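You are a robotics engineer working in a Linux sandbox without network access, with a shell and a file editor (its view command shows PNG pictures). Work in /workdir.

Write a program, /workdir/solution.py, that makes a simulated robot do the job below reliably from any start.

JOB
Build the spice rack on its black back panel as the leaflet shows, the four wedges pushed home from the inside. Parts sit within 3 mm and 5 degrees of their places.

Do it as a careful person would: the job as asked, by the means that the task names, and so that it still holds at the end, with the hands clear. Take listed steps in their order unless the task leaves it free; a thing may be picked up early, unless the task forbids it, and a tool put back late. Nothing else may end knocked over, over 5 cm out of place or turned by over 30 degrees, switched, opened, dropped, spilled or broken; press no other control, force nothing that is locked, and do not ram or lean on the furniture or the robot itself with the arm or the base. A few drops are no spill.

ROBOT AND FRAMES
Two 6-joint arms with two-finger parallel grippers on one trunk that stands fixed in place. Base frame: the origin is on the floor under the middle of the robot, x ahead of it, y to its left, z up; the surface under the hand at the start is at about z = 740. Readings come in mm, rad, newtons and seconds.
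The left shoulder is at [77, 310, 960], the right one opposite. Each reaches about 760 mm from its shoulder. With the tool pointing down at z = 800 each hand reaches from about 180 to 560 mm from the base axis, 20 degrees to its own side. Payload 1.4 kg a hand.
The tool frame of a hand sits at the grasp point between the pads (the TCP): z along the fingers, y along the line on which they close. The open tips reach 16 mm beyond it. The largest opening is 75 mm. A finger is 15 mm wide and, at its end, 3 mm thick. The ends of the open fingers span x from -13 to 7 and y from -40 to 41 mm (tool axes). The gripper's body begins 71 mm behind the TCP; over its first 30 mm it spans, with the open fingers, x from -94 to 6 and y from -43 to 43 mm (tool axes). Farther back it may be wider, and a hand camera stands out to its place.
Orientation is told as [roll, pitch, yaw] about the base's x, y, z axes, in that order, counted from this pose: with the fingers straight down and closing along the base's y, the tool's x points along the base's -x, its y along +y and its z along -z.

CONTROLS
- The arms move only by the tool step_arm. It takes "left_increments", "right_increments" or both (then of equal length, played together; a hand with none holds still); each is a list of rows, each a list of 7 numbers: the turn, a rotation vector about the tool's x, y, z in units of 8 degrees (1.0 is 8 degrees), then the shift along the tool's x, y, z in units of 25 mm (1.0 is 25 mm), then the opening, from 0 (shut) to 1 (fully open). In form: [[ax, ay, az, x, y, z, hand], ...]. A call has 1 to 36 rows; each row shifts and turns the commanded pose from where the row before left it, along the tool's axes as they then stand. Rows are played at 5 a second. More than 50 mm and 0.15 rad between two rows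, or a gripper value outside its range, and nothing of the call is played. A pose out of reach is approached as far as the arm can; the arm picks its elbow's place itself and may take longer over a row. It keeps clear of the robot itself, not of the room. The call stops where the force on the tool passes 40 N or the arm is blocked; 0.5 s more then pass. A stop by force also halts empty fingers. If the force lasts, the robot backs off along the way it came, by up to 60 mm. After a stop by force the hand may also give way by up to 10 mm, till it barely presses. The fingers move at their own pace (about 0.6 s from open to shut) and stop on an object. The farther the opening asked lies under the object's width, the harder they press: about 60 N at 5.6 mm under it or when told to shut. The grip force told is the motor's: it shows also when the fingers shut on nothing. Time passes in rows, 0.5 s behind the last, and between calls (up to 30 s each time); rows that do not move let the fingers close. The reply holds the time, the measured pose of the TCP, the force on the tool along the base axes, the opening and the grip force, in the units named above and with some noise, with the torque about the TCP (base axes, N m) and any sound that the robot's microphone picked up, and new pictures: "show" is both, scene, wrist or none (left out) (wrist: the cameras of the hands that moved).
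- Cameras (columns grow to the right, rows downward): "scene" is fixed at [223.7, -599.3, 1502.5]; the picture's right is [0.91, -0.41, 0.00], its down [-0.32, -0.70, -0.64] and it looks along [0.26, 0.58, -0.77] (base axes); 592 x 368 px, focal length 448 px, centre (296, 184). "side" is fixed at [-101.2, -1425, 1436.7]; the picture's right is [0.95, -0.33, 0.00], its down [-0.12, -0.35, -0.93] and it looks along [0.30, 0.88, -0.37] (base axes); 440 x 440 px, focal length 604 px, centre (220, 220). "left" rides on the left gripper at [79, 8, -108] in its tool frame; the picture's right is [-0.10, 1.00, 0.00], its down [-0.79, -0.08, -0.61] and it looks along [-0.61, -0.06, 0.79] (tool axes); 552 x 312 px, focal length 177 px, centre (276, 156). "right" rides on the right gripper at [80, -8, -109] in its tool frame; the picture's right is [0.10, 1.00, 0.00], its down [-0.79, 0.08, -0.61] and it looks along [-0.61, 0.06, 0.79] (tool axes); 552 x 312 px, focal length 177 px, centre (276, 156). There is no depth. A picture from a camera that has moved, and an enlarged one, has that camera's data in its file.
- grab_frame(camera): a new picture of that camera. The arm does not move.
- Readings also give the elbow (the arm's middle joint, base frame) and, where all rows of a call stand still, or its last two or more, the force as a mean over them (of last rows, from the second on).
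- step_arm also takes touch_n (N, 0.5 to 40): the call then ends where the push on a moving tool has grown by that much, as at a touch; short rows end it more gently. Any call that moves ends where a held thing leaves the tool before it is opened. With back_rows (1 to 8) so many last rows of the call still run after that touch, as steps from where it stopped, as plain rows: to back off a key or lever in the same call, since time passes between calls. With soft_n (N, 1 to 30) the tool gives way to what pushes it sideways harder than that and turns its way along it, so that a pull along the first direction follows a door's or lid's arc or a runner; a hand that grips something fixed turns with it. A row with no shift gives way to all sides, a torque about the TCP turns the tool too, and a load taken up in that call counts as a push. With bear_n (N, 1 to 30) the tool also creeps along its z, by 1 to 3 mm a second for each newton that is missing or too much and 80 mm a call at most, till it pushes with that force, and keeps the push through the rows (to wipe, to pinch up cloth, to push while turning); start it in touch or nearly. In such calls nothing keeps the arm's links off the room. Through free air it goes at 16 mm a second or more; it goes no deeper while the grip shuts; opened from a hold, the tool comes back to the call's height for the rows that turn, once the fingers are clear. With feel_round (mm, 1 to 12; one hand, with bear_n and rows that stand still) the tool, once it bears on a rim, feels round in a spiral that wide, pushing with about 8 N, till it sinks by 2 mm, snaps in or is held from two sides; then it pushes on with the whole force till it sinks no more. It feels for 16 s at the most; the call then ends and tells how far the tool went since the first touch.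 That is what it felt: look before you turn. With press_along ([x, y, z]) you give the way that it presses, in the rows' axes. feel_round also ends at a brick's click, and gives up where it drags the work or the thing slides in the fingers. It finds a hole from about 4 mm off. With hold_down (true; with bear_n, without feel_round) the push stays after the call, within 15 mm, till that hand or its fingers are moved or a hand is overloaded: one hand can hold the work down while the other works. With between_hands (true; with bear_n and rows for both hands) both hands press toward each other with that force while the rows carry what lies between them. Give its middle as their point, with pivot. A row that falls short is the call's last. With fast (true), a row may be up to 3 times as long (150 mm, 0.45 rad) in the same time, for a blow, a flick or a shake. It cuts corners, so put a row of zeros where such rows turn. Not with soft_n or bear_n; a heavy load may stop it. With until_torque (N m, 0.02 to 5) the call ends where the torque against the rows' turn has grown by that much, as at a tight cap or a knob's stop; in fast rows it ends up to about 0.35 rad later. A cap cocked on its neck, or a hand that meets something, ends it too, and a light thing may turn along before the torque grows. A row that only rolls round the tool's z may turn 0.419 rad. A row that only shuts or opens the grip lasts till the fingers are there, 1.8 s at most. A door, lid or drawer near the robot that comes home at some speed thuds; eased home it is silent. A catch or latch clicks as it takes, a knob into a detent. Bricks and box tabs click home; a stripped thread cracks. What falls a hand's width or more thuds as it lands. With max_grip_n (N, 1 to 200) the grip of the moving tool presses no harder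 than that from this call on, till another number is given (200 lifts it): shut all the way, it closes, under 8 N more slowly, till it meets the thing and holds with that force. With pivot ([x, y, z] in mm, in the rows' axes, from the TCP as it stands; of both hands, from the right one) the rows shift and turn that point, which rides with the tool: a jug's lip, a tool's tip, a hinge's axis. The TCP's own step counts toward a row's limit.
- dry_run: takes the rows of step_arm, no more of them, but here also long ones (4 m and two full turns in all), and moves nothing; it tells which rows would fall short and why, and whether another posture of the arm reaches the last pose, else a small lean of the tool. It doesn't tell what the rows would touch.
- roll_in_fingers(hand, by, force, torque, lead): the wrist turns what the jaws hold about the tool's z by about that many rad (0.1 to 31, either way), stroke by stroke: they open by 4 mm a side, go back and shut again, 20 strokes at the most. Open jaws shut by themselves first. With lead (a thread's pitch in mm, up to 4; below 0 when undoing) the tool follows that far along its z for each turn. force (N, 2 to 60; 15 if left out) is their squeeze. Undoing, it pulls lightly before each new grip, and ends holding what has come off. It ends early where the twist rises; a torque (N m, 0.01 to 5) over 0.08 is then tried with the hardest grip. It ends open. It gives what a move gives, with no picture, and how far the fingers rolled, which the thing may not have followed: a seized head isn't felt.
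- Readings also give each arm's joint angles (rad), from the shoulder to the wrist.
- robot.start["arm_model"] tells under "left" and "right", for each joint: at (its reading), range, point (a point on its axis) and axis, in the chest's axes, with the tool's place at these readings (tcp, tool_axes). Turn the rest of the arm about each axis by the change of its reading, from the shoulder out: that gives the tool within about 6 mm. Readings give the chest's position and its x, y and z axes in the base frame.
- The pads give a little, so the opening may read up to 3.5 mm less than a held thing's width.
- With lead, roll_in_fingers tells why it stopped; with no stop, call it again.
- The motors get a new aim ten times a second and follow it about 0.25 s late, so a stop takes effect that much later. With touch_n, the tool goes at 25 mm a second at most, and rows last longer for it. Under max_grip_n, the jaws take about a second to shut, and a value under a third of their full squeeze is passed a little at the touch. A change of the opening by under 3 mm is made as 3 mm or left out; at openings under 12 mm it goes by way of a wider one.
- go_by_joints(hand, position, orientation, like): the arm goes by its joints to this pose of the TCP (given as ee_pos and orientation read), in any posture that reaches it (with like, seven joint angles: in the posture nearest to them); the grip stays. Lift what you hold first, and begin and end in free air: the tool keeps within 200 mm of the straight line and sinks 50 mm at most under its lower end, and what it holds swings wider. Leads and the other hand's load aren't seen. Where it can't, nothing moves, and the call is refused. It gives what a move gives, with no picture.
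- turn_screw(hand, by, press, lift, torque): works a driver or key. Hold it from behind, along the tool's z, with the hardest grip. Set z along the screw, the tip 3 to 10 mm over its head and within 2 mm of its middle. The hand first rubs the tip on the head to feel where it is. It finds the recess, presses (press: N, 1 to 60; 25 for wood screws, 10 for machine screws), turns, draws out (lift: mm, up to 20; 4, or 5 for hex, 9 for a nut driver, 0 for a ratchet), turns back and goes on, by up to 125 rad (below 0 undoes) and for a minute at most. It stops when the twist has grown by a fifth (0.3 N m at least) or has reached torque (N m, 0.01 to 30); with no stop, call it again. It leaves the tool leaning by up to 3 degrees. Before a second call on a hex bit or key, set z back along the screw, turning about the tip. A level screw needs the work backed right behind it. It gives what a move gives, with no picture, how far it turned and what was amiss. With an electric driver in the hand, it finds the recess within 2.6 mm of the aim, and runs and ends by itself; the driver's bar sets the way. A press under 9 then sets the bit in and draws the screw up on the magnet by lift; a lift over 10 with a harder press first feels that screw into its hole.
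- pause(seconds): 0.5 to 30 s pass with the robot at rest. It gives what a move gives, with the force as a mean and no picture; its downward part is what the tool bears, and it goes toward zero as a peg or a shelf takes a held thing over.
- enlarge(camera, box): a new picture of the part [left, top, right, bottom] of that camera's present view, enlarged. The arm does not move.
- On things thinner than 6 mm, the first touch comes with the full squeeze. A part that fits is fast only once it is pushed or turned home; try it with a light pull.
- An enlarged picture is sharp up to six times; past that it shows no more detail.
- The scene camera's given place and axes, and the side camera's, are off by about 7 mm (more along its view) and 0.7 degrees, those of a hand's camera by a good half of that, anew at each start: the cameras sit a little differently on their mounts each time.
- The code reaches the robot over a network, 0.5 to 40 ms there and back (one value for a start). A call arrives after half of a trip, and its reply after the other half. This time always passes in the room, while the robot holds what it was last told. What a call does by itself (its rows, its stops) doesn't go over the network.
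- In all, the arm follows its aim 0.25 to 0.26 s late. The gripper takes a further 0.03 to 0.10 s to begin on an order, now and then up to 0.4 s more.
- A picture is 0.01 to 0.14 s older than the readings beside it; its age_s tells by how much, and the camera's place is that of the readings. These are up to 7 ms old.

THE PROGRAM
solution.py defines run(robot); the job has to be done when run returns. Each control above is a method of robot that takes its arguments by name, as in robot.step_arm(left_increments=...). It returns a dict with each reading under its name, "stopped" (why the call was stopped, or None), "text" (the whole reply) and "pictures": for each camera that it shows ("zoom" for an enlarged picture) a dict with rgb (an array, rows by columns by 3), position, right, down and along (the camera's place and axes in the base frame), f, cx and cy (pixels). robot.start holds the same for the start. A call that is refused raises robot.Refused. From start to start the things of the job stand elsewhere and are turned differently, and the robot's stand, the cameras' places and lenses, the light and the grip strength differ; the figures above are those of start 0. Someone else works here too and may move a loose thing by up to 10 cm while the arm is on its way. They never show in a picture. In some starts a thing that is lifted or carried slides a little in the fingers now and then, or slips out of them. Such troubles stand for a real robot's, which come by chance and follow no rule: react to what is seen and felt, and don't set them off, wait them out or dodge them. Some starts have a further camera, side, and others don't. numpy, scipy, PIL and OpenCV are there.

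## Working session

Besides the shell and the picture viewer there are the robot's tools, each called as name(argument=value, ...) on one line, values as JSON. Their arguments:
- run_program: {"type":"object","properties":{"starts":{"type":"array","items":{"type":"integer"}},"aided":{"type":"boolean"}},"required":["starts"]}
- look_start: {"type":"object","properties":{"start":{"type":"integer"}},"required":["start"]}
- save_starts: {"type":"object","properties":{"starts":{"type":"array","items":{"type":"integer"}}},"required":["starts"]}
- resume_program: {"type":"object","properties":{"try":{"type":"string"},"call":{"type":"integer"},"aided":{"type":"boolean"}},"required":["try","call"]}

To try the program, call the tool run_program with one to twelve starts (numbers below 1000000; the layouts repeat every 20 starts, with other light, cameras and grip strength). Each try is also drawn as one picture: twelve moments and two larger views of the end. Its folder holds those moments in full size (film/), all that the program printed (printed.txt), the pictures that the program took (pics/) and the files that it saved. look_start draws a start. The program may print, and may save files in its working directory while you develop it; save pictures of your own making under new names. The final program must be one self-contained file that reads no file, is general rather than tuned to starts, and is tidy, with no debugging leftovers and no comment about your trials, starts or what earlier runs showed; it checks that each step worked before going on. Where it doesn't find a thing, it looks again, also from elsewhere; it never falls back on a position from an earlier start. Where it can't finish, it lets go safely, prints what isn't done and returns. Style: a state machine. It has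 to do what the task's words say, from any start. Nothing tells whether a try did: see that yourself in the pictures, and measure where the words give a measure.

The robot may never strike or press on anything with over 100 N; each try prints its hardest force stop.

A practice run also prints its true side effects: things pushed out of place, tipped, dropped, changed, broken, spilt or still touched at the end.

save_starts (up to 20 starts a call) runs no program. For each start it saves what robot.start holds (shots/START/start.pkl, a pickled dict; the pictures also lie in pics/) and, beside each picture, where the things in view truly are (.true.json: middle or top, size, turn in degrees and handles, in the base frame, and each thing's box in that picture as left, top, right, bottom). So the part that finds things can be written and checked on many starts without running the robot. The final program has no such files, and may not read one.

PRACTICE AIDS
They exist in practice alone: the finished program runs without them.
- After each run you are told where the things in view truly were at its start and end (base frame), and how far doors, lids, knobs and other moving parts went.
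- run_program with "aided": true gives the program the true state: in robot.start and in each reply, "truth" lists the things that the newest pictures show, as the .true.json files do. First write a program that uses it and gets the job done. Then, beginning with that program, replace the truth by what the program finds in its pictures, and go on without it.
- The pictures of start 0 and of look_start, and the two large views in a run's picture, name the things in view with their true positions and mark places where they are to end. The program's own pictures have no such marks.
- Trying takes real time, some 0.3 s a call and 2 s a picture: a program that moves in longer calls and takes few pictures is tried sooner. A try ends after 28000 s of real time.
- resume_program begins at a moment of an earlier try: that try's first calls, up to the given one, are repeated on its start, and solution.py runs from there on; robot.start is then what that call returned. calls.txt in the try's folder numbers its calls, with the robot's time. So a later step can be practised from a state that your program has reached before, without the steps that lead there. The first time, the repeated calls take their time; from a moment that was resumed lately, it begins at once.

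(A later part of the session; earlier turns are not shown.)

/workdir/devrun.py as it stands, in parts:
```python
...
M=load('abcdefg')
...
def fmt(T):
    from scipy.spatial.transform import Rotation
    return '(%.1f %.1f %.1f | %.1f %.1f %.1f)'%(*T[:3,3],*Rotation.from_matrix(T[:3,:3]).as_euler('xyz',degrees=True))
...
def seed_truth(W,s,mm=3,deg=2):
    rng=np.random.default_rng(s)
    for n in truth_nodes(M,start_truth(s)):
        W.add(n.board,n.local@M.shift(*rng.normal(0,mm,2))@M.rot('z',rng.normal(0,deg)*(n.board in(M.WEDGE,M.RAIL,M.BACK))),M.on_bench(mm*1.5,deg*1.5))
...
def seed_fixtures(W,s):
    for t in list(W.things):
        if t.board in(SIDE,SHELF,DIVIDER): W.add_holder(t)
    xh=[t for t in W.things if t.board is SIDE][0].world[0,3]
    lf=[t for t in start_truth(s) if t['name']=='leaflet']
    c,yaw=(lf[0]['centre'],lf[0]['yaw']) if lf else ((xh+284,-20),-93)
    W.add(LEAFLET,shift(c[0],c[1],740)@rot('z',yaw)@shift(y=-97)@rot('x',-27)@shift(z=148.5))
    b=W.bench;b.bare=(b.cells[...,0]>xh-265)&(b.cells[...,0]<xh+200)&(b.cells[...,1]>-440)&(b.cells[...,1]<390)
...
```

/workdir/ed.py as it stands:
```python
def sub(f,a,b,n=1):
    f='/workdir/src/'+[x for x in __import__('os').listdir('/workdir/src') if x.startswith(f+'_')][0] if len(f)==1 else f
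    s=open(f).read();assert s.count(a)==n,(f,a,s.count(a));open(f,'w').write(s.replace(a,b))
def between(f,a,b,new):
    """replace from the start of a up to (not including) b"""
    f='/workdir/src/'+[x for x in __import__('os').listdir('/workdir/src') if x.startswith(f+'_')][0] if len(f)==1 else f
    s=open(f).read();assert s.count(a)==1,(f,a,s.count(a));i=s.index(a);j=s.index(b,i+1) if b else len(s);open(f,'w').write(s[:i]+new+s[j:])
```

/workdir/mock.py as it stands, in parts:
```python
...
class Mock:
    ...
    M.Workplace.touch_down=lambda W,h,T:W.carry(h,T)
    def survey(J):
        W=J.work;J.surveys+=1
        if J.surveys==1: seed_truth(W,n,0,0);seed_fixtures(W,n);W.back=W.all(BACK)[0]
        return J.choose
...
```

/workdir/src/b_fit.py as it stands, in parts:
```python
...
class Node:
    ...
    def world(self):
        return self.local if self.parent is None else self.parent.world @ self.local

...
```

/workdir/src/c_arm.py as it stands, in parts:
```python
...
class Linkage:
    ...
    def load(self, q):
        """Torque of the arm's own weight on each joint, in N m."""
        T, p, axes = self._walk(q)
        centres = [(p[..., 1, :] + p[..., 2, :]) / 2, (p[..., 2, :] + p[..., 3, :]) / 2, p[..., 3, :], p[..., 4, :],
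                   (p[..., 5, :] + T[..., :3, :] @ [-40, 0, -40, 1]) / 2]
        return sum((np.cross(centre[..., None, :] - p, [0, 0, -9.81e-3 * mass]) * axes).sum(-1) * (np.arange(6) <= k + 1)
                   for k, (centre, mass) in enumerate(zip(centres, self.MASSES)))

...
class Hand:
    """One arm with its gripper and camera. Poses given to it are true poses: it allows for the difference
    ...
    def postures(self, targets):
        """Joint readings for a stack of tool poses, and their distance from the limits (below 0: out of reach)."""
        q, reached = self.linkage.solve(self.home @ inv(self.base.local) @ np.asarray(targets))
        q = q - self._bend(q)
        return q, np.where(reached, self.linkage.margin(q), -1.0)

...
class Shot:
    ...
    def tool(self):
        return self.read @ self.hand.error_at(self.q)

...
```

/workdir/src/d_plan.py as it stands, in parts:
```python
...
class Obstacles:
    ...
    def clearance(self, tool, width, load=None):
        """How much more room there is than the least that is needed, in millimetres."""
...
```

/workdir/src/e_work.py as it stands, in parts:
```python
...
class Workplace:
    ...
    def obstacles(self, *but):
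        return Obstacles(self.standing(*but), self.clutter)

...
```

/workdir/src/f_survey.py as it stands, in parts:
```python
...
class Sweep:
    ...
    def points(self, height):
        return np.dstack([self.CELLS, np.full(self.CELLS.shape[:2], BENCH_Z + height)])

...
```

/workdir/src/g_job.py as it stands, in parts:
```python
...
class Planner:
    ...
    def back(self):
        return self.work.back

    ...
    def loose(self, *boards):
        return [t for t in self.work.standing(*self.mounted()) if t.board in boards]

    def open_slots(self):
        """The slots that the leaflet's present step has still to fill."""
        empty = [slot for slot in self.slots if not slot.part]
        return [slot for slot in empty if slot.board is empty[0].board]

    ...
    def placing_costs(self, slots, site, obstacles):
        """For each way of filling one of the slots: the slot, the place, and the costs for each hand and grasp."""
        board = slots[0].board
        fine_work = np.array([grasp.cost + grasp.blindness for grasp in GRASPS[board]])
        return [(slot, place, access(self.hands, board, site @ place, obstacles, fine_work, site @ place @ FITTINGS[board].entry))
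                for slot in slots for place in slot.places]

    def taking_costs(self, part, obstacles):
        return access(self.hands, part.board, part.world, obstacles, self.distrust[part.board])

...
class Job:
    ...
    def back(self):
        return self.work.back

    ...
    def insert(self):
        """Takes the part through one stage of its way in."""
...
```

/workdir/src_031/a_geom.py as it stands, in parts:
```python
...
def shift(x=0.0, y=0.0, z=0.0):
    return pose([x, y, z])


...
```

```bash
cd /workdir; python - <<'E'
from ed import *
sub('/workdir/mock.py',"    def survey(J):","    rf=M.Hand._reading_for;M.Hand._reading_for=lambda h,t,p=None:rf(h,t)\n    def survey(J):")
E
(timeout 570 python mock.py 0 1 2 3 4 5 6 7 8 9 > /tmp/m1.txt 2>&1 & timeout 570 python mock.py 18 10 11 12 13 14 15 16 17 19 > /tmp/m2.txt 2>&1; wait); cat /tmp/m1.txt /tmp/m2.txt | grep -v "is built" | sed 's/>([-0-9,]*)/>/g' | cut -c1-300 | head -50
```

```text
0 54s Lra>4t8 Rra>5t8 Rba>2t10 Lsi1t8 Lsi3t24 Rsh1t8 Rsh1t8 Ldi1t8 Rra1t8 Lra2t16 Rwe>4t8 Rwe1t8 Lwe>5t16 Lwe1t8 Lwe>6t32 Rwe2t8 Rwe>9t44 Lwe2t8
Setback: no wedge is in sight and in reach
Setback: no wedge is in sight and in reach
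Not done: 1 x wedge
1 44s Lra>4t8 Rra>5t8 Rba>2t10 Lsi1t8 Rsi4t32 Rsh1t8 Rsh1t8 Ldi1t16 Rra1t8 Lra3t24 Rwe1t8 Lwe1t8 Rwe1t8
2 61s Lra>5t8 Rra>5t8 Rba>3t20 Lsi>5t8 Lsi1t8 Lsi>5t8 Rsi2t16 Rsh1t8 Rsh2t16 Ldi1t16 Rra1t8 Lra1t16 Lwe1t8 Rwe1t8 Rwe2t0 Lwe>7t32 Lwe2t8
3 43s Rba>2t10 Lsi1t8 Lsi3t24 Rsh1t8 Rsh1t8 Ldi1t8 Rra1t8 Lra2t16 Lwe2t0 Lwe5t16 Rwe>4t8 Rwe1t8 Rwe>5t16 Rwe2t8
4 51s Rra>4t8 Rra>7t16 Rwe>4t8 Rba>2t10 Lsi1t8 Lsi3t24 Rsh1t8 Rsh1t8 Ldi1t8 Rra1t8 Lra2t16 Rwe1t8 Lwe1t8 Lwe>6t24 Rwe2t8 Rwe>8t32s16 Lwe2t8
5 53s Lra>4t8 Rra>4t8 Rba>2t10 Lsi>4t8 Rsi1t8 Lsi>5t8 Lsi1t8 Rsh1t8 Rsh2t16 Ldi1t16 Rra1t8 Lra1t16 Rwe1t8 Lwe>8t38 Rwe1t8 Lwe>9t38s-16 Lwe2t0 Rwe>12t44s-48 Lwe2t8
6 34s Rra>4t8 Rba>2t10 Lsi1t8 Lsi3t24 Rsh1t8 Rsh1t8 Ldi1t8 Rra1t8 Rra1t8 Lwe2t8 Rwe2t8 Lwe3t8 Lwe>4t8 Rwe1t8
7 41s Rra>5t16 Rba>2t10 Lsi1t8 Lsi3t24 Rsh1t8 Rsh1t8 Ldi1t8 Rra1t8 Lra6t24 Lwe1t8 Lwe3t8 Rwe>4t8 Rwe1t8 Rwe>5t8 Rwe2t8
8 48s Rra>6t32 Rra>5t16 Rba>2t10 Lsi1t8 Lsi3t24 Rsh1t8 Rsh1t8 Ldi1t8 Rra1t8 Lra2t16 Rwe1t8 Lwe1t8 Rwe>5t8 Rwe2t8 Lwe>11t32 Lwe3t16
9 45s Rra>5t8 Lra>5t16 Rba>2t10 Lsi1t8 Lsi3t24 Rsh1t8 Rsh1t8 Ldi1t8 Rra1t8 Rra1t8 Rwe1t8 Lwe1t8 Lwe>7t38 Rwe2t8 Rwe>9t32s32 Lwe2t8
Setback: no wedge is in sight and in reach
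Setback: no wedge is in sight and in reach
Not done: 1 x wedge
18 50s Lra>4t8 Rra>5t8 Rba>2t10 Lsi1t8 Rsi4t32 Rsh1t8 Rsh1t8 Ldi1t16 Rra1t8 Rra2t24 Rwe1t8 Lwe2t8 Lwe>6t32 Rwe1t8
10 26s Lsi1t8 Lsi2t16 Rsh1t8 Rsh1t8 Ldi1t8 Rra1t8 Lra1t8 Rwe1t8 Lwe1t8 Rwe1t8 Lwe2t8
Setback: no wedge is in sight and in reach
Setback: no wedge is in sight and in reach
Not done: 1 x wedge
11 43s Lra>5t8 Rra>5t8 Rba>2t10 Lsi1t8 Rsi4t32 Rsh1t8 Rsh1t8 Ldi1t16 Rra1t8 Lra3t24 Rwe1t8 Lwe2t8 Lwe>4t8 Rwe1t8
12 56s Lra>5t8 Rra>5t8 Rba>2t10 Lsi1t8 Lsi3t24 Rsh1t8 Rsh1t8 Ldi1t8 Rra1t8 Lra2t16 Lwe1t8 Rwe1t8 Rwe>5t8 Rwe2t8 Lwe>8t16 Lwe3t8
13 64s Lra>5t8 Rra>5t16 Rwe>4t8 Rba>2t10 Lsi1t8 Lsi3t24 Rsh1t8 Rsh1t8 Ldi1t8 Rra1t8 Lra2t16 Rwe1t8 Rwe>4t8 Lwe1t8 Lwe>5t8 Rwe1t8 Lwe>9t32s16 Lwe3t8
14 41s Lra>4t8 Rba>2t10 Lsi1t8 Lsi3t24 Rsh1t8 Rsh1t8 Ldi1t8 Rra1t8 Rra1t8 Lwe1t8 Lwe3t8 Rwe>4t8 Rwe1t8 Lwe>7t38 Rwe2t8
15 39s Lra>5t16 Rba>2t10 Lsi1t8 Lsi3t24 Rsh1t8 Rsh1t8 Ldi1t8 Lra1t8 Rra2t16 Lwe1t8 Rwe3t0 Lwe>5t8 Rwe1t8 Rwe>6t16 Lwe3t8
16 37s Lra>4t8 Lra>6t16 Rba>2t10 Lsi1t8 Lsi3t24 Rsh1t8 Rsh1t8 Ldi1t8 Lra1t8 Rra1t8 Lwe1t8 Rwe2t0 Rwe3t0 Lwe>6t8 Lwe3t8
17 27s Rba>2t10 Lsi1t8 Lsi3t24 Rsh1t8 Rsh1t8 Ldi1t8 Rra1t8 Lra2t16 Lwe1t8 Rwe1t8 Rwe2t8 Lwe2t8
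19 45s Lra>5t8 Rra>5t16 Rba>2t10 Lsi1t8 Lsi3t24 Rsh1t8 Rsh1t8 Ldi1t8 Rra1t8 Lra2t16 Rwe1t8 Lwe2t8 Lwe>5t8 Rwe1t8 Rwe>6t8 Lwe2t8
```

```bash
cd /workdir; cat > t7.py <<'E'
from devrun import *
class R:
    Refused=Exception
    def __init__(s,n): s.start=pickle.load(open(f'/workdir/shots/{n%20}/start.pkl','rb'))
def setup(s,y=-28,x=415,yaw=-90):
    J=Job(R(s));W=J.work;seed_truth(W,s,0,0);seed_fixtures(W,s);W.back=W.all(BACK)[0];W.back.local=shift(x,y,746)@rot('z',yaw)
    for sl in J.plan.slots:
        if sl.board is not WEDGE:
            p=J.plan.loose(sl.board)[0];p.local,p.parent=sl.places[0],W.back;sl.part=p;sl.place=p.local
    return J,W
if __name__=='__main__':
  for s,y in((11,-80),(18,-80),(1,-80),(0,-28),(0,30)):
    J,W=setup(s,y)
    print(s,'slots',[(np.round((W.back.world@pl)[:2,3]).tolist(),np.round(c.min(1),1).tolist()) for sl,pl,c in J.plan.placing_costs(J.plan.open_slots(),W.back.world,W.obstacles())])
    print('  take',[(np.round(p.world[:2,3]).tolist(),np.round(J.plan.taking_costs(p,W.obstacles(p)).min(1),1).tolist()) for p in J.plan.loose(WEDGE)],'leaflet',fmt(W.all(LEAFLET)[0].world))
E
python t7.py
```

```text
11 slots [([383.0, -181.0], [inf, 0.9]), ([473.0, -181.0], [inf, 1.0]), ([383.0, 21.0], [1.0, inf]), ([473.0, 21.0], [inf, inf])]
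  take [([337.0, 268.0], [0.4, 1.3]), ([443.0, 277.0], [0.3, 4.2]), ([461.0, -393.0], [inf, 0.4]), ([581.0, -406.0], [inf, 1.0])] leaflet (754.5 -18.5 872.3 | -27.0 0.0 -93.0)
18 slots [([383.0, -181.0], [inf, 0.9]), ([473.0, -181.0], [inf, 1.0]), ([383.0, 21.0], [1.0, inf]), ([473.0, 21.0], [inf, inf])]
  take [([678.0, 206.0], [1.2, inf]), ([475.0, 281.0], [0.4, inf]), ([419.0, -420.0], [inf, 0.4]), ([426.0, -235.0], [inf, inf])] leaflet (754.5 -18.5 872.3 | -27.0 0.0 -93.0)
1 slots [([383.0, -181.0], [inf, 0.9]), ([473.0, -181.0], [inf, 1.0]), ([383.0, 21.0], [1.0, inf]), ([473.0, 21.0], [inf, inf])]
  take [([373.0, 225.0], [0.4, 1.6]), ([695.0, 181.0], [2.4, inf]), ([438.0, -394.0], [inf, 0.4]), ([341.0, -378.0], [inf, 0.4])] leaflet (754.5 -18.5 872.3 | -27.0 0.0 -93.0)
0 slots [([383.0, -129.0], [inf, 0.9]), ([473.0, -129.0], [inf, 1.1]), ([383.0, 73.0], [0.9, inf]), ([473.0, 73.0], [2.1, inf])]
  take [([645.0, 256.0], [1.2, inf]), ([620.0, 310.0], [0.7, inf]), ([488.0, -335.0], [inf, 0.3]), ([647.0, -79.0], [inf, 2.2])] leaflet (754.5 -18.5 872.3 | -27.0 0.0 -93.0)
0 slots [([383.0, -71.0], [inf, 0.9]), ([473.0, -71.0], [inf, 2.4]), ([383.0, 131.0], [0.9, inf]), ([473.0, 131.0], [1.1, inf])]
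  take [([645.0, 256.0], [1.2, inf]), ([620.0, 310.0], [0.7, inf]), ([488.0, -335.0], [inf, 0.3]), ([647.0, -79.0], [inf, 2.2])] leaflet (754.5 -18.5 872.3 | -27.0 0.0 -93.0)
```

```bash
cd /workdir; cat > /tmp/t.py <<'E'
import sys;sys.path.insert(0,'/workdir')
from t7 import *
J,W=setup(11,-80)
sl=J.plan.open_slots()[3];T=W.back.world@sl.places[0];h=J.hands[0]
print(np.degrees(h.linkage.range).T, h.linkage.points[0])
ob=W.obstacles()
for g in GRASPS[WEDGE][9:18]:
    ts=np.array([T@g.tool,T@g.tool@HOVER,T@FITTINGS[WEDGE].entry@g.tool]);q,m=h.postures(ts)
    print(g.blindness,'%.0f'%-np.degrees(np.arcsin(g.tool[2,0])),m,np.degrees(q[0]),np.degrees(q[1])[2:4],'%.1f'%ob.clearance(ts[0],9))
E
python /tmp/t.py
```

```text
[[-148.    -88.     22.35  -88.      2.   -118.  ]
 [ 173.    118.    175.     88.    178.    118.  ]] [ 60.16 300.09 919.1 ]
0.0 -20 [-1. -1. -1.] [ 44.48 165.32  17.3  198.91 105.12 -51.2 ] [ 17.26 207.93] 3.2
0.0 -10 [-1. -1. -1.] [ 42.31 159.15  17.25 192.94  97.16 -50.53] [ 17.24 205.28] 2.8
0.0 0 [-1. -1. -1.] [ 39.87 132.7   17.09 165.91  89.92 -50.7 ] [ 17.17 196.52] 2.0
0.0 8 [ 0.18 -1.   -1.  ] [ 37.48  66.15  32.75  75.89  83.24 -52.21] [ 16.59 103.43] 2.1
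0.0 16 [ 0.44  0.27 -1.  ] [ 35.12  56.48  51.16  62.64  76.52 -53.74] [44.52 72.53] 0.1
0.0 24 [0.62 0.47 0.39] [ 32.62  50.45  63.07  52.61  69.48 -54.89] [59.81 61.34] -1.7
0.0 32 [0.77 0.63 0.64] [ 30.05  46.16  72.48  43.6   62.19 -55.58] [70.89 52.19] -3.1
0.0 38 [0.89 0.73 0.79] [ 28.11  43.82  78.53  37.05  56.58 -55.74] [77.71 45.91] -3.1
0.0 44 [0.85 0.83 0.89] [ 26.19  42.14  83.94  30.44  50.9  -55.49] [83.62 39.84] -3.1
```

```bash
cd /workdir; ls; wc -l src/*.py
```

```text
__pycache__
dev.py
devrun.py
ed.py
exp1.py
exp2.py
fing.py
fing2.py
geo.py
job0.py
kcal.pkl
kcal.py
kcal2.py
kin.py
lay.py
lib0.py
mock.py
pics
plan_all.py
rect.py
runs
sheet.py
shots
show.py
solution.py
src
src_030
src_031
start0
sv.py
t1.py
t2.py
t3.py
t4.py
t5.py
t6.py
t7.py
v
whole.py
   214 src/a_geom.py
   307 src/b_fit.py
   331 src/c_arm.py
   233 src/d_plan.py
   248 src/e_work.py
   231 src/f_survey.py
   587 src/g_job.py
  2151 total
```

```bash
cd /workdir; cat src/a_geom.py src/b_fit.py
```

```text
import collections
import contextlib
import itertools

import cv2
import numpy as np
from scipy.spatial import ConvexHull
from scipy.spatial.transform import Rotation

# ---------------------------------------------------------------- poses


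def rot(axis, degrees):
    """Pose that turns about the x, y or z axis."""
    return pose(R=Rotation.from_euler(axis, degrees, degrees=True).as_matrix())


def shift(x=0.0, y=0.0, z=0.0):
    return pose([x, y, z])


def pose(p=(0.0, 0.0, 0.0), R=np.eye(3)):
    T = np.eye(4)
    T[:3, :3], T[:3, 3] = R, p
    return T


def squared(R):
    """The rotation nearest to a rounded one."""
    return Rotation.from_matrix(R).as_matrix()


def inv(T):
    return pose(-T[:3, :3].T @ T[:3, 3], T[:3, :3].T)


def apply(T, points):
    return np.asarray(points, float) @ T[:3, :3].T + T[:3, 3]


def turn_of(R):
    return cv2.Rodrigues(np.ascontiguousarray(R[:3, :3]))[0].ravel()


def from_turn(v):
    return cv2.Rodrigues(np.asarray(v, float))[0]


def from_vector(v):
    """Pose from a shift and a rotation vector."""
    return pose(v[:3], from_turn(v[3:]))


def to_vector(T):
    return np.r_[T[:3, 3], Rotation.from_matrix(T[:3, :3]).as_rotvec()]


def adjoint(T):
    """Carries a small shift and turn from the frame at pose T into the frame that T is given in."""
    R = T[:3, :3]
    return np.block([[R, np.cross(np.eye(3), T[:3, 3]) @ R], [np.zeros((3, 3)), R]])


def yaw_of(T):
    return np.degrees(np.arctan2(T[1, 0], T[0, 0]))


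def wrap(degrees):
    return (degrees + 180.0) % 360.0 - 180.0


def spread(mm, degrees):
    """Covariance of a pose from standard deviations along and about its own axes."""
    return np.diag(np.r_[np.broadcast_to(mm, 3), np.radians(np.broadcast_to(degrees, 3))] ** 2 + 1e-12)


def levelled(T, z):
    """The pose stood upright at a height."""
    return shift(T[0, 3], T[1, 3], z) @ rot("z", yaw_of(T))


class Setback(Exception):
    """A step did not work; the job has to look at how things stand now."""


class OutOfReach(Setback):
    """An arm fell short of a pose that it was sent to."""


DOWN = rot("y", 180)

# ---------------------------------------------------------------- the kit

BENCH_Z = 740.0
BENCH, PLY, NAVY, BIRCH, WHITE, OAK, WALNUT, UNKNOWN = range(8)


def box(u0, u1, v0, v1):
    return [(u0, v0), (u1, v0), (u1, v1), (u0, v1)]


def rounded(half_u, half_v, r):
    points = []
    for k, (su, sv) in enumerate([(1, 1), (-1, 1), (-1, -1), (1, -1)]):
        for a in np.radians(90 * k + np.linspace(0, 90, 4)):
            points.append((su * (half_u - r) + r * np.cos(a), sv * (half_v - r) + r * np.sin(a)))
    return points


def notch(u, width, mouth, floor, bevel, way):
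    """Outline of a slot with a bevelled mouth, for an outline that runs along u in the given way."""
    half, inward = way * width / 2, np.sign(floor - mouth) * bevel
    return [(u - half - way * bevel, mouth), (u - half, mouth + inward), (u - half, floor),
            (u + half, floor), (u + half, mouth + inward), (u + half + way * bevel, mouth)]


def tongue(u, width, root, tip, bevel, way):
    """Outline of a tab or tenon with a bevelled tip."""
    half, back = way * width / 2, np.sign(root - tip) * bevel
    return [(u - half, root), (u - half, tip + back), (u - half + way * bevel, tip),
            (u + half - way * bevel, tip), (u + half, tip + back), (u + half, root)]


class Board:
    """A flat cut-out. Its frame sits in the middle of its bounding box, x along its length;
    an upright board has its thickness along y, a lying one along z."""

    def __init__(self, outline, holes, thickness, upright, face, rim=PLY):
        loops = [np.array(outline, float)] + [np.array(h, float)[::-1] for h in holes]
        low, high = loops[0].min(0), loops[0].max(0)
        self.loops = [loop - (low + high) / 2 for loop in loops]
        self.half = np.r_[(high - low) / 2, thickness / 2]
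        self.plane = rot("x", 90) if upright else np.eye(4)
        self.size = np.abs(self.plane[:3, :3] @ self.half) * 2
        self.face, self.rim = face, rim
        self.start = np.vstack(self.loops)
        self.run = np.vstack([np.roll(loop, -1, 0) - loop for loop in self.loops])
        self.edges = self._edges()
        self.skin = self._skin(max(self.size) / 30 + 1.5)

    def _edges(self):
        """Rows of (start, end, outward direction) for every convex edge."""
        edges, w = [], self.half[2]
        for loop in self.loops:
            for before, a, b in zip(np.roll(loop, 1, 0), loop, np.roll(loop, -1, 0)):
                t0, t1 = (a - before) / np.hypot(*(a - before)), (b - a) / np.hypot(*(b - a))
                for side in (-1, 1):
                    edges.append([[*a, side * w], [*b, side * w], [t1[1], -t1[0], side]])
                if t0[0] * t1[1] - t0[1] * t1[0] > 0.3:
                    edges.append([[*a, -w], [*a, w], [t0[1] + t1[1], -t0[0] - t1[0], 0]])
        return np.array(edges) @ self.plane[:3, :3].T

    def _skin(self, pitch):
        """Points all over the surface."""
        on_rim = [a + run * s for a, run in zip(self.start, self.run)
                  for s in np.linspace(0, 1, int(2 * np.hypot(*run) / pitch) + 1, endpoint=False)]
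        grid = np.stack(np.meshgrid(*[np.arange(-h + pitch / 2, h, pitch) for h in self.half[:2]]), -1).reshape(-1, 2)
        flat = np.vstack([on_rim, grid[self.contains(grid)]])
        return apply(self.plane, np.vstack([np.c_[flat, np.full(len(flat), w)] for w in (-self.half[2], self.half[2])]))

    def corners(self):
        return np.array([[a, b, c] for a in (-1, 1) for b in (-1, 1) for c in (-1, 1)]) * self.size / 2

    def contains(self, uv):
        rise = uv[:, 1:2] - self.start[:, 1]
        along = rise / np.where(self.run[:, 1] == 0, 1e-12, self.run[:, 1])
        crossed = (along >= 0) & (along < 1) & (self.start[:, 0] + along * self.run[:, 0] > uv[:, 0:1])
        return crossed.sum(1) % 2 == 1

    def cast(self, T, origin, rays):
        """Where rays from one origin first meet the board at pose T: ray parameter and material."""
        back = inv(T @ self.plane)
        o, d = apply(back, origin), rays @ back[:3, :3].T + 1e-12
        t0, t1 = (-self.half - o) / d, (self.half - o) / d
        near = np.flatnonzero(np.maximum(np.minimum(t0, t1).max(1), 0) <= np.maximum(t0, t1).min(1))
        hit, material = np.full(len(rays), np.inf), np.full(len(rays), self.rim)
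        if len(near):
            d, cap = d[near], np.minimum(t0, t1)[near, 2]
            cap = np.where((cap > 0) & self.contains(o[:2] + cap[:, None] * d[:, :2]), cap, np.inf)
            gap = self.start - o[:2]
            det = d[:, :1] * self.run[:, 1] - d[:, 1:2] * self.run[:, 0] + 1e-12
            t = (gap[:, 0] * self.run[:, 1] - gap[:, 1] * self.run[:, 0]) / det
            s = (gap[:, 0] * d[:, 1:2] - gap[:, 1] * d[:, :1]) / det
            on_wall = (t > 0) & (s >= 0) & (s <= 1) & (np.abs(o[2] + t * d[:, 2:]) <= self.half[2])
            wall = np.where(on_wall, t, np.inf).min(1)
            hit[near] = np.minimum(cap, wall)
            material[near] = np.where(cap <= wall, self.face, self.rim)
        return hit, material


SIDE_X, SHELF_Y, RAIL_Y = 100.0, (-75.0, 15.0), (-32.0, 58.0)
TABS = ((-40.0, 40.0), (57.0, 24.0))

BACK = Board(rounded(130, 100, 8),
             [box(x - 6.3, x + 6.3, y - w / 2 - 0.3, y + w / 2 + 0.3) for x in (-SIDE_X, SIDE_X) for y, w in TABS],
             12, False, NAVY)
SIDE = Board([(-95, 11.5)] + tongue(*TABS[0], 11.5, 0, 1, 1) + tongue(*TABS[1], 11.5, 0, 1, 1)
             + [(95, 11.5), (95, 59.5), (91.5, 68), (83, 71.5)]
             + tongue(RAIL_Y[1], 22, 71.5, 98, 3, -1) + notch(SHELF_Y[1], 9.6, 71.5, 41.3, 1.5, -1)
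             + tongue(RAIL_Y[0], 22, 71.5, 98, 3, -1) + notch(SHELF_Y[0], 9.6, 71.5, 41.3, 1.5, -1) + [(-95, 71.5)],
             [box(y - 4.8, y + 4.8, 80.2, 88.8) for y in RAIL_Y], 12, True, BIRCH)
SHELF = Board([(-122, 0)] + notch(-SIDE_X, 12.6, 0, 30.2, 1.5, 1) + notch(SIDE_X, 12.6, 0, 30.2, 1.5, 1)
              + [(122, 0), (122, 56), (118, 60)] + notch(0, 9.6, 60, 29.8, 1.5, -1) + [(-118, 60), (-122, 56)],
              [], 9, True, WHITE)
DIVIDER = Board([(-61, 0)] + notch(-45, 9.6, 0, 30.2, 1.5, 1) + notch(45, 9.6, 0, 30.2, 1.5, 1)
                + [(61, 0), (61, 56), (57, 60), (-57, 60), (-61, 56)], [], 9, True, NAVY)
RAIL = Board(rounded(127, 17, 6), [box(x - 6.3, x + 6.3, -11.3, 11.3) for x in (-SIDE_X, SIDE_X)], 9, False, OAK)
WEDGE = Board([(-23, 0), (22, 0), (23, 1), (23, 5.5), (6.5, 8), (-7, 8), (-7, 19), (-10, 22), (-20, 22), (-23, 19)],
              [], 9, True, WALNUT)
CLEAT = Board(box(-36, 36, 0, 22), [], 8, True, OAK, OAK)
PLATE = Board(box(-74, 74, -22, 22), [], 6, False, OAK, OAK)
LEAFLET = Board(box(-210, 210, 0, 297), [], 20, True, WHITE, WHITE)
FIXTURES = (CLEAT, PLATE, LEAFLET)
NAMES = {BACK: "back panel", SIDE: "side panel", SHELF: "shelf", DIVIDER: "divider", RAIL: "rail", WEDGE: "wedge"}


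# ---------------------------------------------------------------- fitting boards to pictures

# Log brightness and log red-to-blue ratio of each material, and how much light and shade vary them.
LOOK = np.array([[4.6, -0.5], [5.0, 0.25], [3.7, -0.45], [5.0, 0.3], [5.1, 0.0], [4.5, 0.85], [3.9, 0.8], [4.5, 0.0]])
LOOK_SPREAD = np.array([[0.3, 0.12], [0.45, 0.15], [0.45, 0.2], [0.35, 0.12], [0.35, 0.1], [0.3, 0.25],
                        [0.35, 0.3], [1.0, 0.5]])


class Node:
    """A frame that hangs on another one, or on the robot's base."""

    def __init__(self, local, parent=None, board=None):
        self.local, self.parent, self.board = local, parent, board

    @property
    def world(self):
        return self.local if self.parent is None else self.parent.world @ self.local

    def chain(self):
        return [self] + ([] if self.parent is None else self.parent.chain())

    def attach(self, parent):
        self.local = self.world if parent is None else inv(parent.world) @ self.world
        self.parent = parent

    def move(self, step):
        self.local = self.local @ from_vector(step)


class Numbers:
    """Six unknown numbers that are not a pose."""

    def __init__(self, value=(0.0,) * 6):
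        self.value = np.array(value, float)

    def move(self, step):
        self.value = self.value + step


class Belief:
    """Joint covariance of everything that is uncertain. What is not listed here counts as exact."""

    def __init__(self):
        self.nodes, self.cov = [], np.zeros((0, 0))

    def _rows(self, nodes):
        return np.array([6 * self.nodes.index(n) + k for n in nodes for k in range(6)], int)

    def of(self, *nodes):
        return self.cov[np.ix_(self._rows(nodes), self._rows(nodes))]

    def forget(self, node):
        if node in self.nodes:
            rows = self._rows([node])
            self.cov = np.delete(np.delete(self.cov, rows, 0), rows, 1)
            self.nodes.remove(node)

    def put(self, node, cov, sources=()):
        """Makes the node's error a fresh noise plus the errors of the sources times their gains."""
        gain = np.zeros((6, len(self.cov)))
        for source, matrix in sources:
            gain[:, self._rows([source])] += matrix
        cross = gain @ self.cov
        self.cov = np.block([[self.cov, cross.T], [cross, cross @ gain.T + cov]])
        self.nodes.append(node)
        if self.nodes.count(node) > 1:
            self.forget(node)

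    def widen(self, node, cov):
        self.put(node, cov, [(node, np.eye(6))] if node in self.nodes else [])

    def become(self, other):
        self.nodes, self.cov = list(other.nodes), other.cov.copy()
        return self

    def absorb(self, fit):
        """Takes over a fit's result, and lets everything that is correlated with its nodes follow."""
        before = self.of(*fit.nodes)
        gain = np.linalg.solve(before, self.cov[self._rows(fit.nodes)]).T
        for node, step in zip(self.nodes, (gain @ fit.drift()).reshape(-1, 6)):
            if node not in fit.nodes:
                node.move(step)
        self.cov = self.cov - gain @ (before - fit.cov) @ gain.T
        self.cov = (self.cov + self.cov.T) / 2


class View:
    """A picture and the node of the camera that took it (x right, y down, z along the view)."""

    def __init__(self, picture, camera):
        self.camera = camera
        self.f, self.centre = picture["f"], np.array([picture["cx"], picture["cy"]]) - 0.5
        self.rgb = np.asarray(picture["rgb"])
        self.size = np.array(self.rgb.shape[1::-1])
        self.smooth = cv2.GaussianBlur(self.rgb.astype(np.float32), (0, 0), 0.7)
        self.hidden = np.zeros(self.rgb.shape[:2], np.uint8)

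    def hide(self, solids, border):
        """Marks what lies behind convex solids, given by their corners, as not to be looked at."""
        for corners in solids:
            corners = corners[apply(inv(self.camera.world), corners)[:, 2] > 5]
            if len(corners) < 3:
                continue
            hull = cv2.convexHull(np.clip(self.project(corners), -20000, 20000).astype(np.int32))
            cv2.fillConvexPoly(self.hidden, hull, 1)
            cv2.polylines(self.hidden, [hull], True, 1, int(2 * border) + 1)

    def box_round(self, points, most=4.0):
        """A box of the picture that holds the points, for enlarging by at most that factor."""
        pixels = np.clip(self.project(points), 0, self.size)
        half = np.clip(((np.ptp(pixels, axis=0) + 10) / self.size).max(), 1 / most, 1) * self.size / 2
        centre = np.clip((pixels.min(0) + pixels.max(0)) / 2, half, self.size - half)
        return np.r_[centre - half, centre + half].round().astype(int).tolist()

    def project(self, points):
        p = apply(inv(self.camera.world), points)
        return self.centre + self.f * p[..., :2] / np.maximum(p[..., 2:], 1e-3)

    def rays(self, pixels):
        flat = (pixels - self.centre) / self.f
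        return np.c_[flat, np.ones(len(flat))] @ self.camera.world[:3, :3].T

    def shows(self, pixels, margin=3):
        inside = ((pixels > margin) & (pixels < self.size - 1 - margin)).all(-1)
        at = np.clip(np.rint(pixels), 0, self.size - 1).astype(int)
        return inside & (self.hidden[at[..., 1], at[..., 0]] == 0)

    def colours_at(self, points):
        pixels = self.project(points)
        return self.smooth[tuple(np.rint(pixels[self.shows(pixels), ::-1]).astype(int).T)]

    def sample(self, pixels):
        pixels = pixels.astype(np.float32)
        return cv2.remap(self.smooth, pixels[..., 0], pixels[..., 1], cv2.INTER_LINEAR,
                         borderMode=cv2.BORDER_REPLICATE)


def colour(rgb):
    """Log brightness and log red-to-blue ratio."""
    return np.stack([np.log(rgb.mean(-1) + 15), np.log((rgb[..., 0] + 15) / (rgb[..., 2] + 15))], -1)


def cast(things, origin, rays):
    """First thing or bench that each ray meets: ray parameter and material."""
    down = rays[:, 2] < -1e-6
    hit = np.where(down, (BENCH_Z - origin[2]) / np.where(down, rays[:, 2], -1), np.inf)
    material = np.where(down, BENCH, UNKNOWN)
    for thing in things:
        t, m = thing.board.cast(thing.world, origin, rays)
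        material, hit = np.where(t < hit, m, material), np.minimum(t, hit)
    return hit, material


def edge_points(view, thing, things, spacing):
    """Points on the thing's visible edges: place, pixel, normal in the picture, materials at both sides, edge."""
    camera = view.camera.world
    to_camera = inv(camera) @ thing.world
    edges = thing.board.edges
    a, b = apply(to_camera, edges[:, 0]), apply(to_camera, edges[:, 1])
    index = np.flatnonzero(np.maximum(a[:, 2], b[:, 2]) > 25)
    a, b = a[index], b[index]
    for p, q in ((a, b), (b, a)):
        cut = p[:, 2] < 20
        p[cut] += (q[cut] - p[cut]) * ((20 - p[cut, 2]) / (q[cut, 2] - p[cut, 2]))[:, None]
    run = view.f * (b[:, :2] / b[:, 2:] - a[:, :2] / a[:, 2:])
    length = np.hypot(*run.T) + 1e-9
    count = np.where(length > 3.5, np.clip(np.rint(length / spacing), 1, 400), 0).astype(int)
    which = np.repeat(np.arange(len(a)), count)
    s = ((np.arange(len(which)) - np.repeat(np.cumsum(count) - count, count) + 0.5) / count[which])[:, None]
    wa, wb = (1 - s) / a[which, 2:], s / b[which, 2:]
    points = apply(camera, (a[which] * wa + b[which] * wb) / (wa + wb))
    pixels = view.project(points)
    keep = view.shows(pixels)
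    which, points, pixels = which[keep], points[keep], pixels[keep]
    sight = points + 0.05 * edges[index[which], 2] @ thing.world[:3, :3].T - camera[:3, 3]
    keep = (1 - cast(things, camera[:3, 3], sight)[0]) * np.linalg.norm(sight, axis=1) < 0.8
    which, points, pixels = which[keep], points[keep], pixels[keep]
    normals = run[which] @ np.array([[0, 1], [-1, 0]]) / length[which, None]
    beside = view.rays(np.vstack([pixels - 1.5 * normals, pixels + 1.5 * normals]))
    materials = cast(things, camera[:3, 3], beside)[1].reshape(2, -1).T
    return points, pixels, normals, materials, index[which]


def edge_candidates(view, pixels, normals, materials, reach, most=5):
    """The best colour steps along each normal: their offsets in pixels and their weights."""
    span = int(np.ceil(reach.max())) + 4
    offsets = np.arange(-span, span + 1.0)
    line = pixels[:, None] + offsets[:, None] * normals[:, None]
    across = normals[:, None, ::-1] * [1, -1]
    rgb = sum(view.sample(line + k * across) for k in (-1.5, 0, 1.5)) / 3
    slope = np.zeros(rgb.shape[:2])
    slope[:, 1:-1] = np.linalg.norm(rgb[:, 2:] - rgb[:, :-2], axis=2)
    left, mid, right = slope[:, 2:-4], slope[:, 3:-3], slope[:, 4:-2]
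    tone = colour(rgb)
    step = (tone[:, 5:-1] + tone[:, 6:] - tone[:, :-6] - tone[:, 1:-5]) / 2
    expected = LOOK[materials[:, 1]] - LOOK[materials[:, 0]]
    variance = (LOOK_SPREAD[materials] ** 2).sum(1) + (0.3 * expected) ** 2
    agreement = np.exp(-0.5 * ((step - 0.85 * expected[:, None]) ** 2 / variance[:, None]).sum(2))
    contrast = mid / (rgb[:, 3:-3].mean(2) + 40)
    weight = contrast ** 2 / (contrast ** 2 + 0.16 ** 2) * (0.03 + agreement)
    weight *= (mid > left) & (mid >= right) & (np.abs(offsets[3:-3]) <= reach[:, None] + 1)
    weight *= view.shows(line[:, 3:-3], 2)
    place = offsets[3:-3] + 0.5 * (left - right) / np.minimum(left - 2 * mid + right, -1e-6)
    best = np.argsort(-weight, axis=1)[:, :most]
    weight = np.take_along_axis(weight, best, 1)
    return np.where(weight > 0, np.take_along_axis(place, best, 1), 0.0), weight


class Fit:
    """Moves cameras and things within their covariances until the boards' edges lie on the pictures' edges."""

    OUTLIER = 0.04
    NOISE = 0.55

    def __init__(self, belief, targets, things, views):
        self.targets, self.things = list(targets), list(dict.fromkeys(list(targets) + list(things)))
        chains = [n for end in self.targets + [v.camera for v in views] for n in end.chain()]
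        self.nodes = [n for n in dict.fromkeys(chains) if n in belief.nodes]
        self.prior = self.result = [n.local.copy() for n in self.nodes]
        self.cov = belief.of(*self.nodes)
        self.information = np.linalg.inv(self.cov)
        self.found, self.count, self.score = {}, {}, 0.0

    def drift(self):
        return np.concatenate([to_vector(inv(T) @ n.local) for T, n in zip(self.prior, self.nodes)])

    def outline(self, view, thing, spacing):
        return edge_points(view, thing, self.things, spacing)

    def _jacobian(self, view, thing, points, normals):
        camera = view.camera.world
        p = apply(inv(camera), points)
        pull = np.c_[normals, -(normals * p[:, :2]).sum(1) / p[:, 2]] * (view.f / p[:, 2:]) @ camera[:3, :3].T
        J = np.zeros((len(points), 6 * len(self.nodes)))
        for k, node in enumerate(self.nodes):
            sign = (node in thing.chain()) - (node in view.camera.chain())
            if sign:
                T = node.world
                J[:, 6 * k:6 * k + 3] = sign * pull @ T[:3, :3]
                J[:, 6 * k + 3:6 * k + 6] = sign * np.cross(points - T[:3, 3], pull) @ T[:3, :3]
        return J

    def _measure(self, views, spacing, reach):
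        rows = []
        for view in views:
            for number, thing in enumerate(self.targets):
                points, pixels, normals, materials, edge = self.outline(view, thing, spacing)
                if len(points):
                    J = self._jacobian(view, thing, points, normals)
                    doubt = np.sqrt(((J @ self.cov) * J).sum(1))
                    offsets, weights = edge_candidates(view, pixels, normals, materials, np.clip(3 * doubt, 3, reach))
                    share = 1 / np.sqrt(1 + np.bincount(edge)[edge] * spacing / 60)
                    plain = (np.abs(np.diff(LOOK[materials], axis=1)) > 0.45).any((1, 2))
                    rows.append((J, offsets, weights, share, np.full(len(J), number), plain))
        return [np.concatenate(column) for column in zip(*rows)]

    def _match(self, moved, offsets, weights, blur):
        """For each hypothesis and point: the likelihood of the edge there and the offset that it suggests."""
        near = weights * np.exp(-0.5 * ((offsets - moved[..., None]) / blur) ** 2)
        total = near.sum(-1)
        return total, (near * offsets).sum(-1) / (total + 1e-12)

    def step(self, views, spacing=6.0, reach=30.0, tries=1):
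        """One round of measuring and moving; several tries start from draws of the present uncertainty."""
        rows = self._measure(views, spacing, reach)
        self.found, self.count = dict.fromkeys(self.targets, 0.0), dict.fromkeys(self.targets, 0)
        if not rows:
            return self
        J, offsets, weights, share, owner, plain = rows
        drift = self.drift()
        moves = np.random.default_rng(0).standard_normal((tries, len(drift))) @ np.linalg.cholesky(self.cov).T
        moves[0] = 0
        widest = np.clip(np.median(np.sqrt(((J @ self.cov) * J).sum(1))) / (1.5 if tries > 1 else 1), 1.0, reach / 4)
        for stage, blur in enumerate(np.r_[np.geomspace(widest, self.NOISE, 9), [self.NOISE] * 3]):
            total, aim = self._match(moves @ J.T, offsets, weights, blur)
            scores = np.log1p(total / self.OUTLIER) @ share
            scores -= 0.5 * (((moves + drift) @ self.information) * (moves + drift)).sum(1)
            kept = np.argsort(-scores)[:max(min(tries, 4), int(tries * 0.6 ** stage))]
            weight = total[kept] / (total[kept] + self.OUTLIER * 3) * share / blur ** 2
            hessian = (J.T * weight[:, None]) @ J + self.information
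            gradient = (weight * aim[kept]) @ J - self.information @ drift
            moves = np.linalg.solve(hessian, gradient[..., None])[..., 0]
        for node, step in zip(self.nodes, moves[0].reshape(-1, 6)):
            node.move(step)
        self.cov, self.score = np.linalg.inv(hessian[0]), scores.max()
        on_edge = self._match(J @ moves[0], offsets, weights, 0.9)[0] > 0.12
        for number, thing in enumerate(self.targets):
            mine = (owner == number) & plain
            self.count[thing] = int(mine.sum())
            self.found[thing] = float(on_edge[mine].mean()) if mine.any() else 0.0
        return self

    def loosen(self, factor):
        """Widens the uncertainty again, but not beyond what it was before the fit."""
        self.cov = np.linalg.inv(self.information + (np.linalg.inv(self.cov) - self.information) / factor ** 2)
        return self

    def undo(self):
        self.result = [node.local for node in self.nodes]
        for node, T in zip(self.nodes, self.prior):
            node.local = T.copy()

    def redo(self):
        for node, T in zip(self.nodes, self.result):
            node.local = T
```

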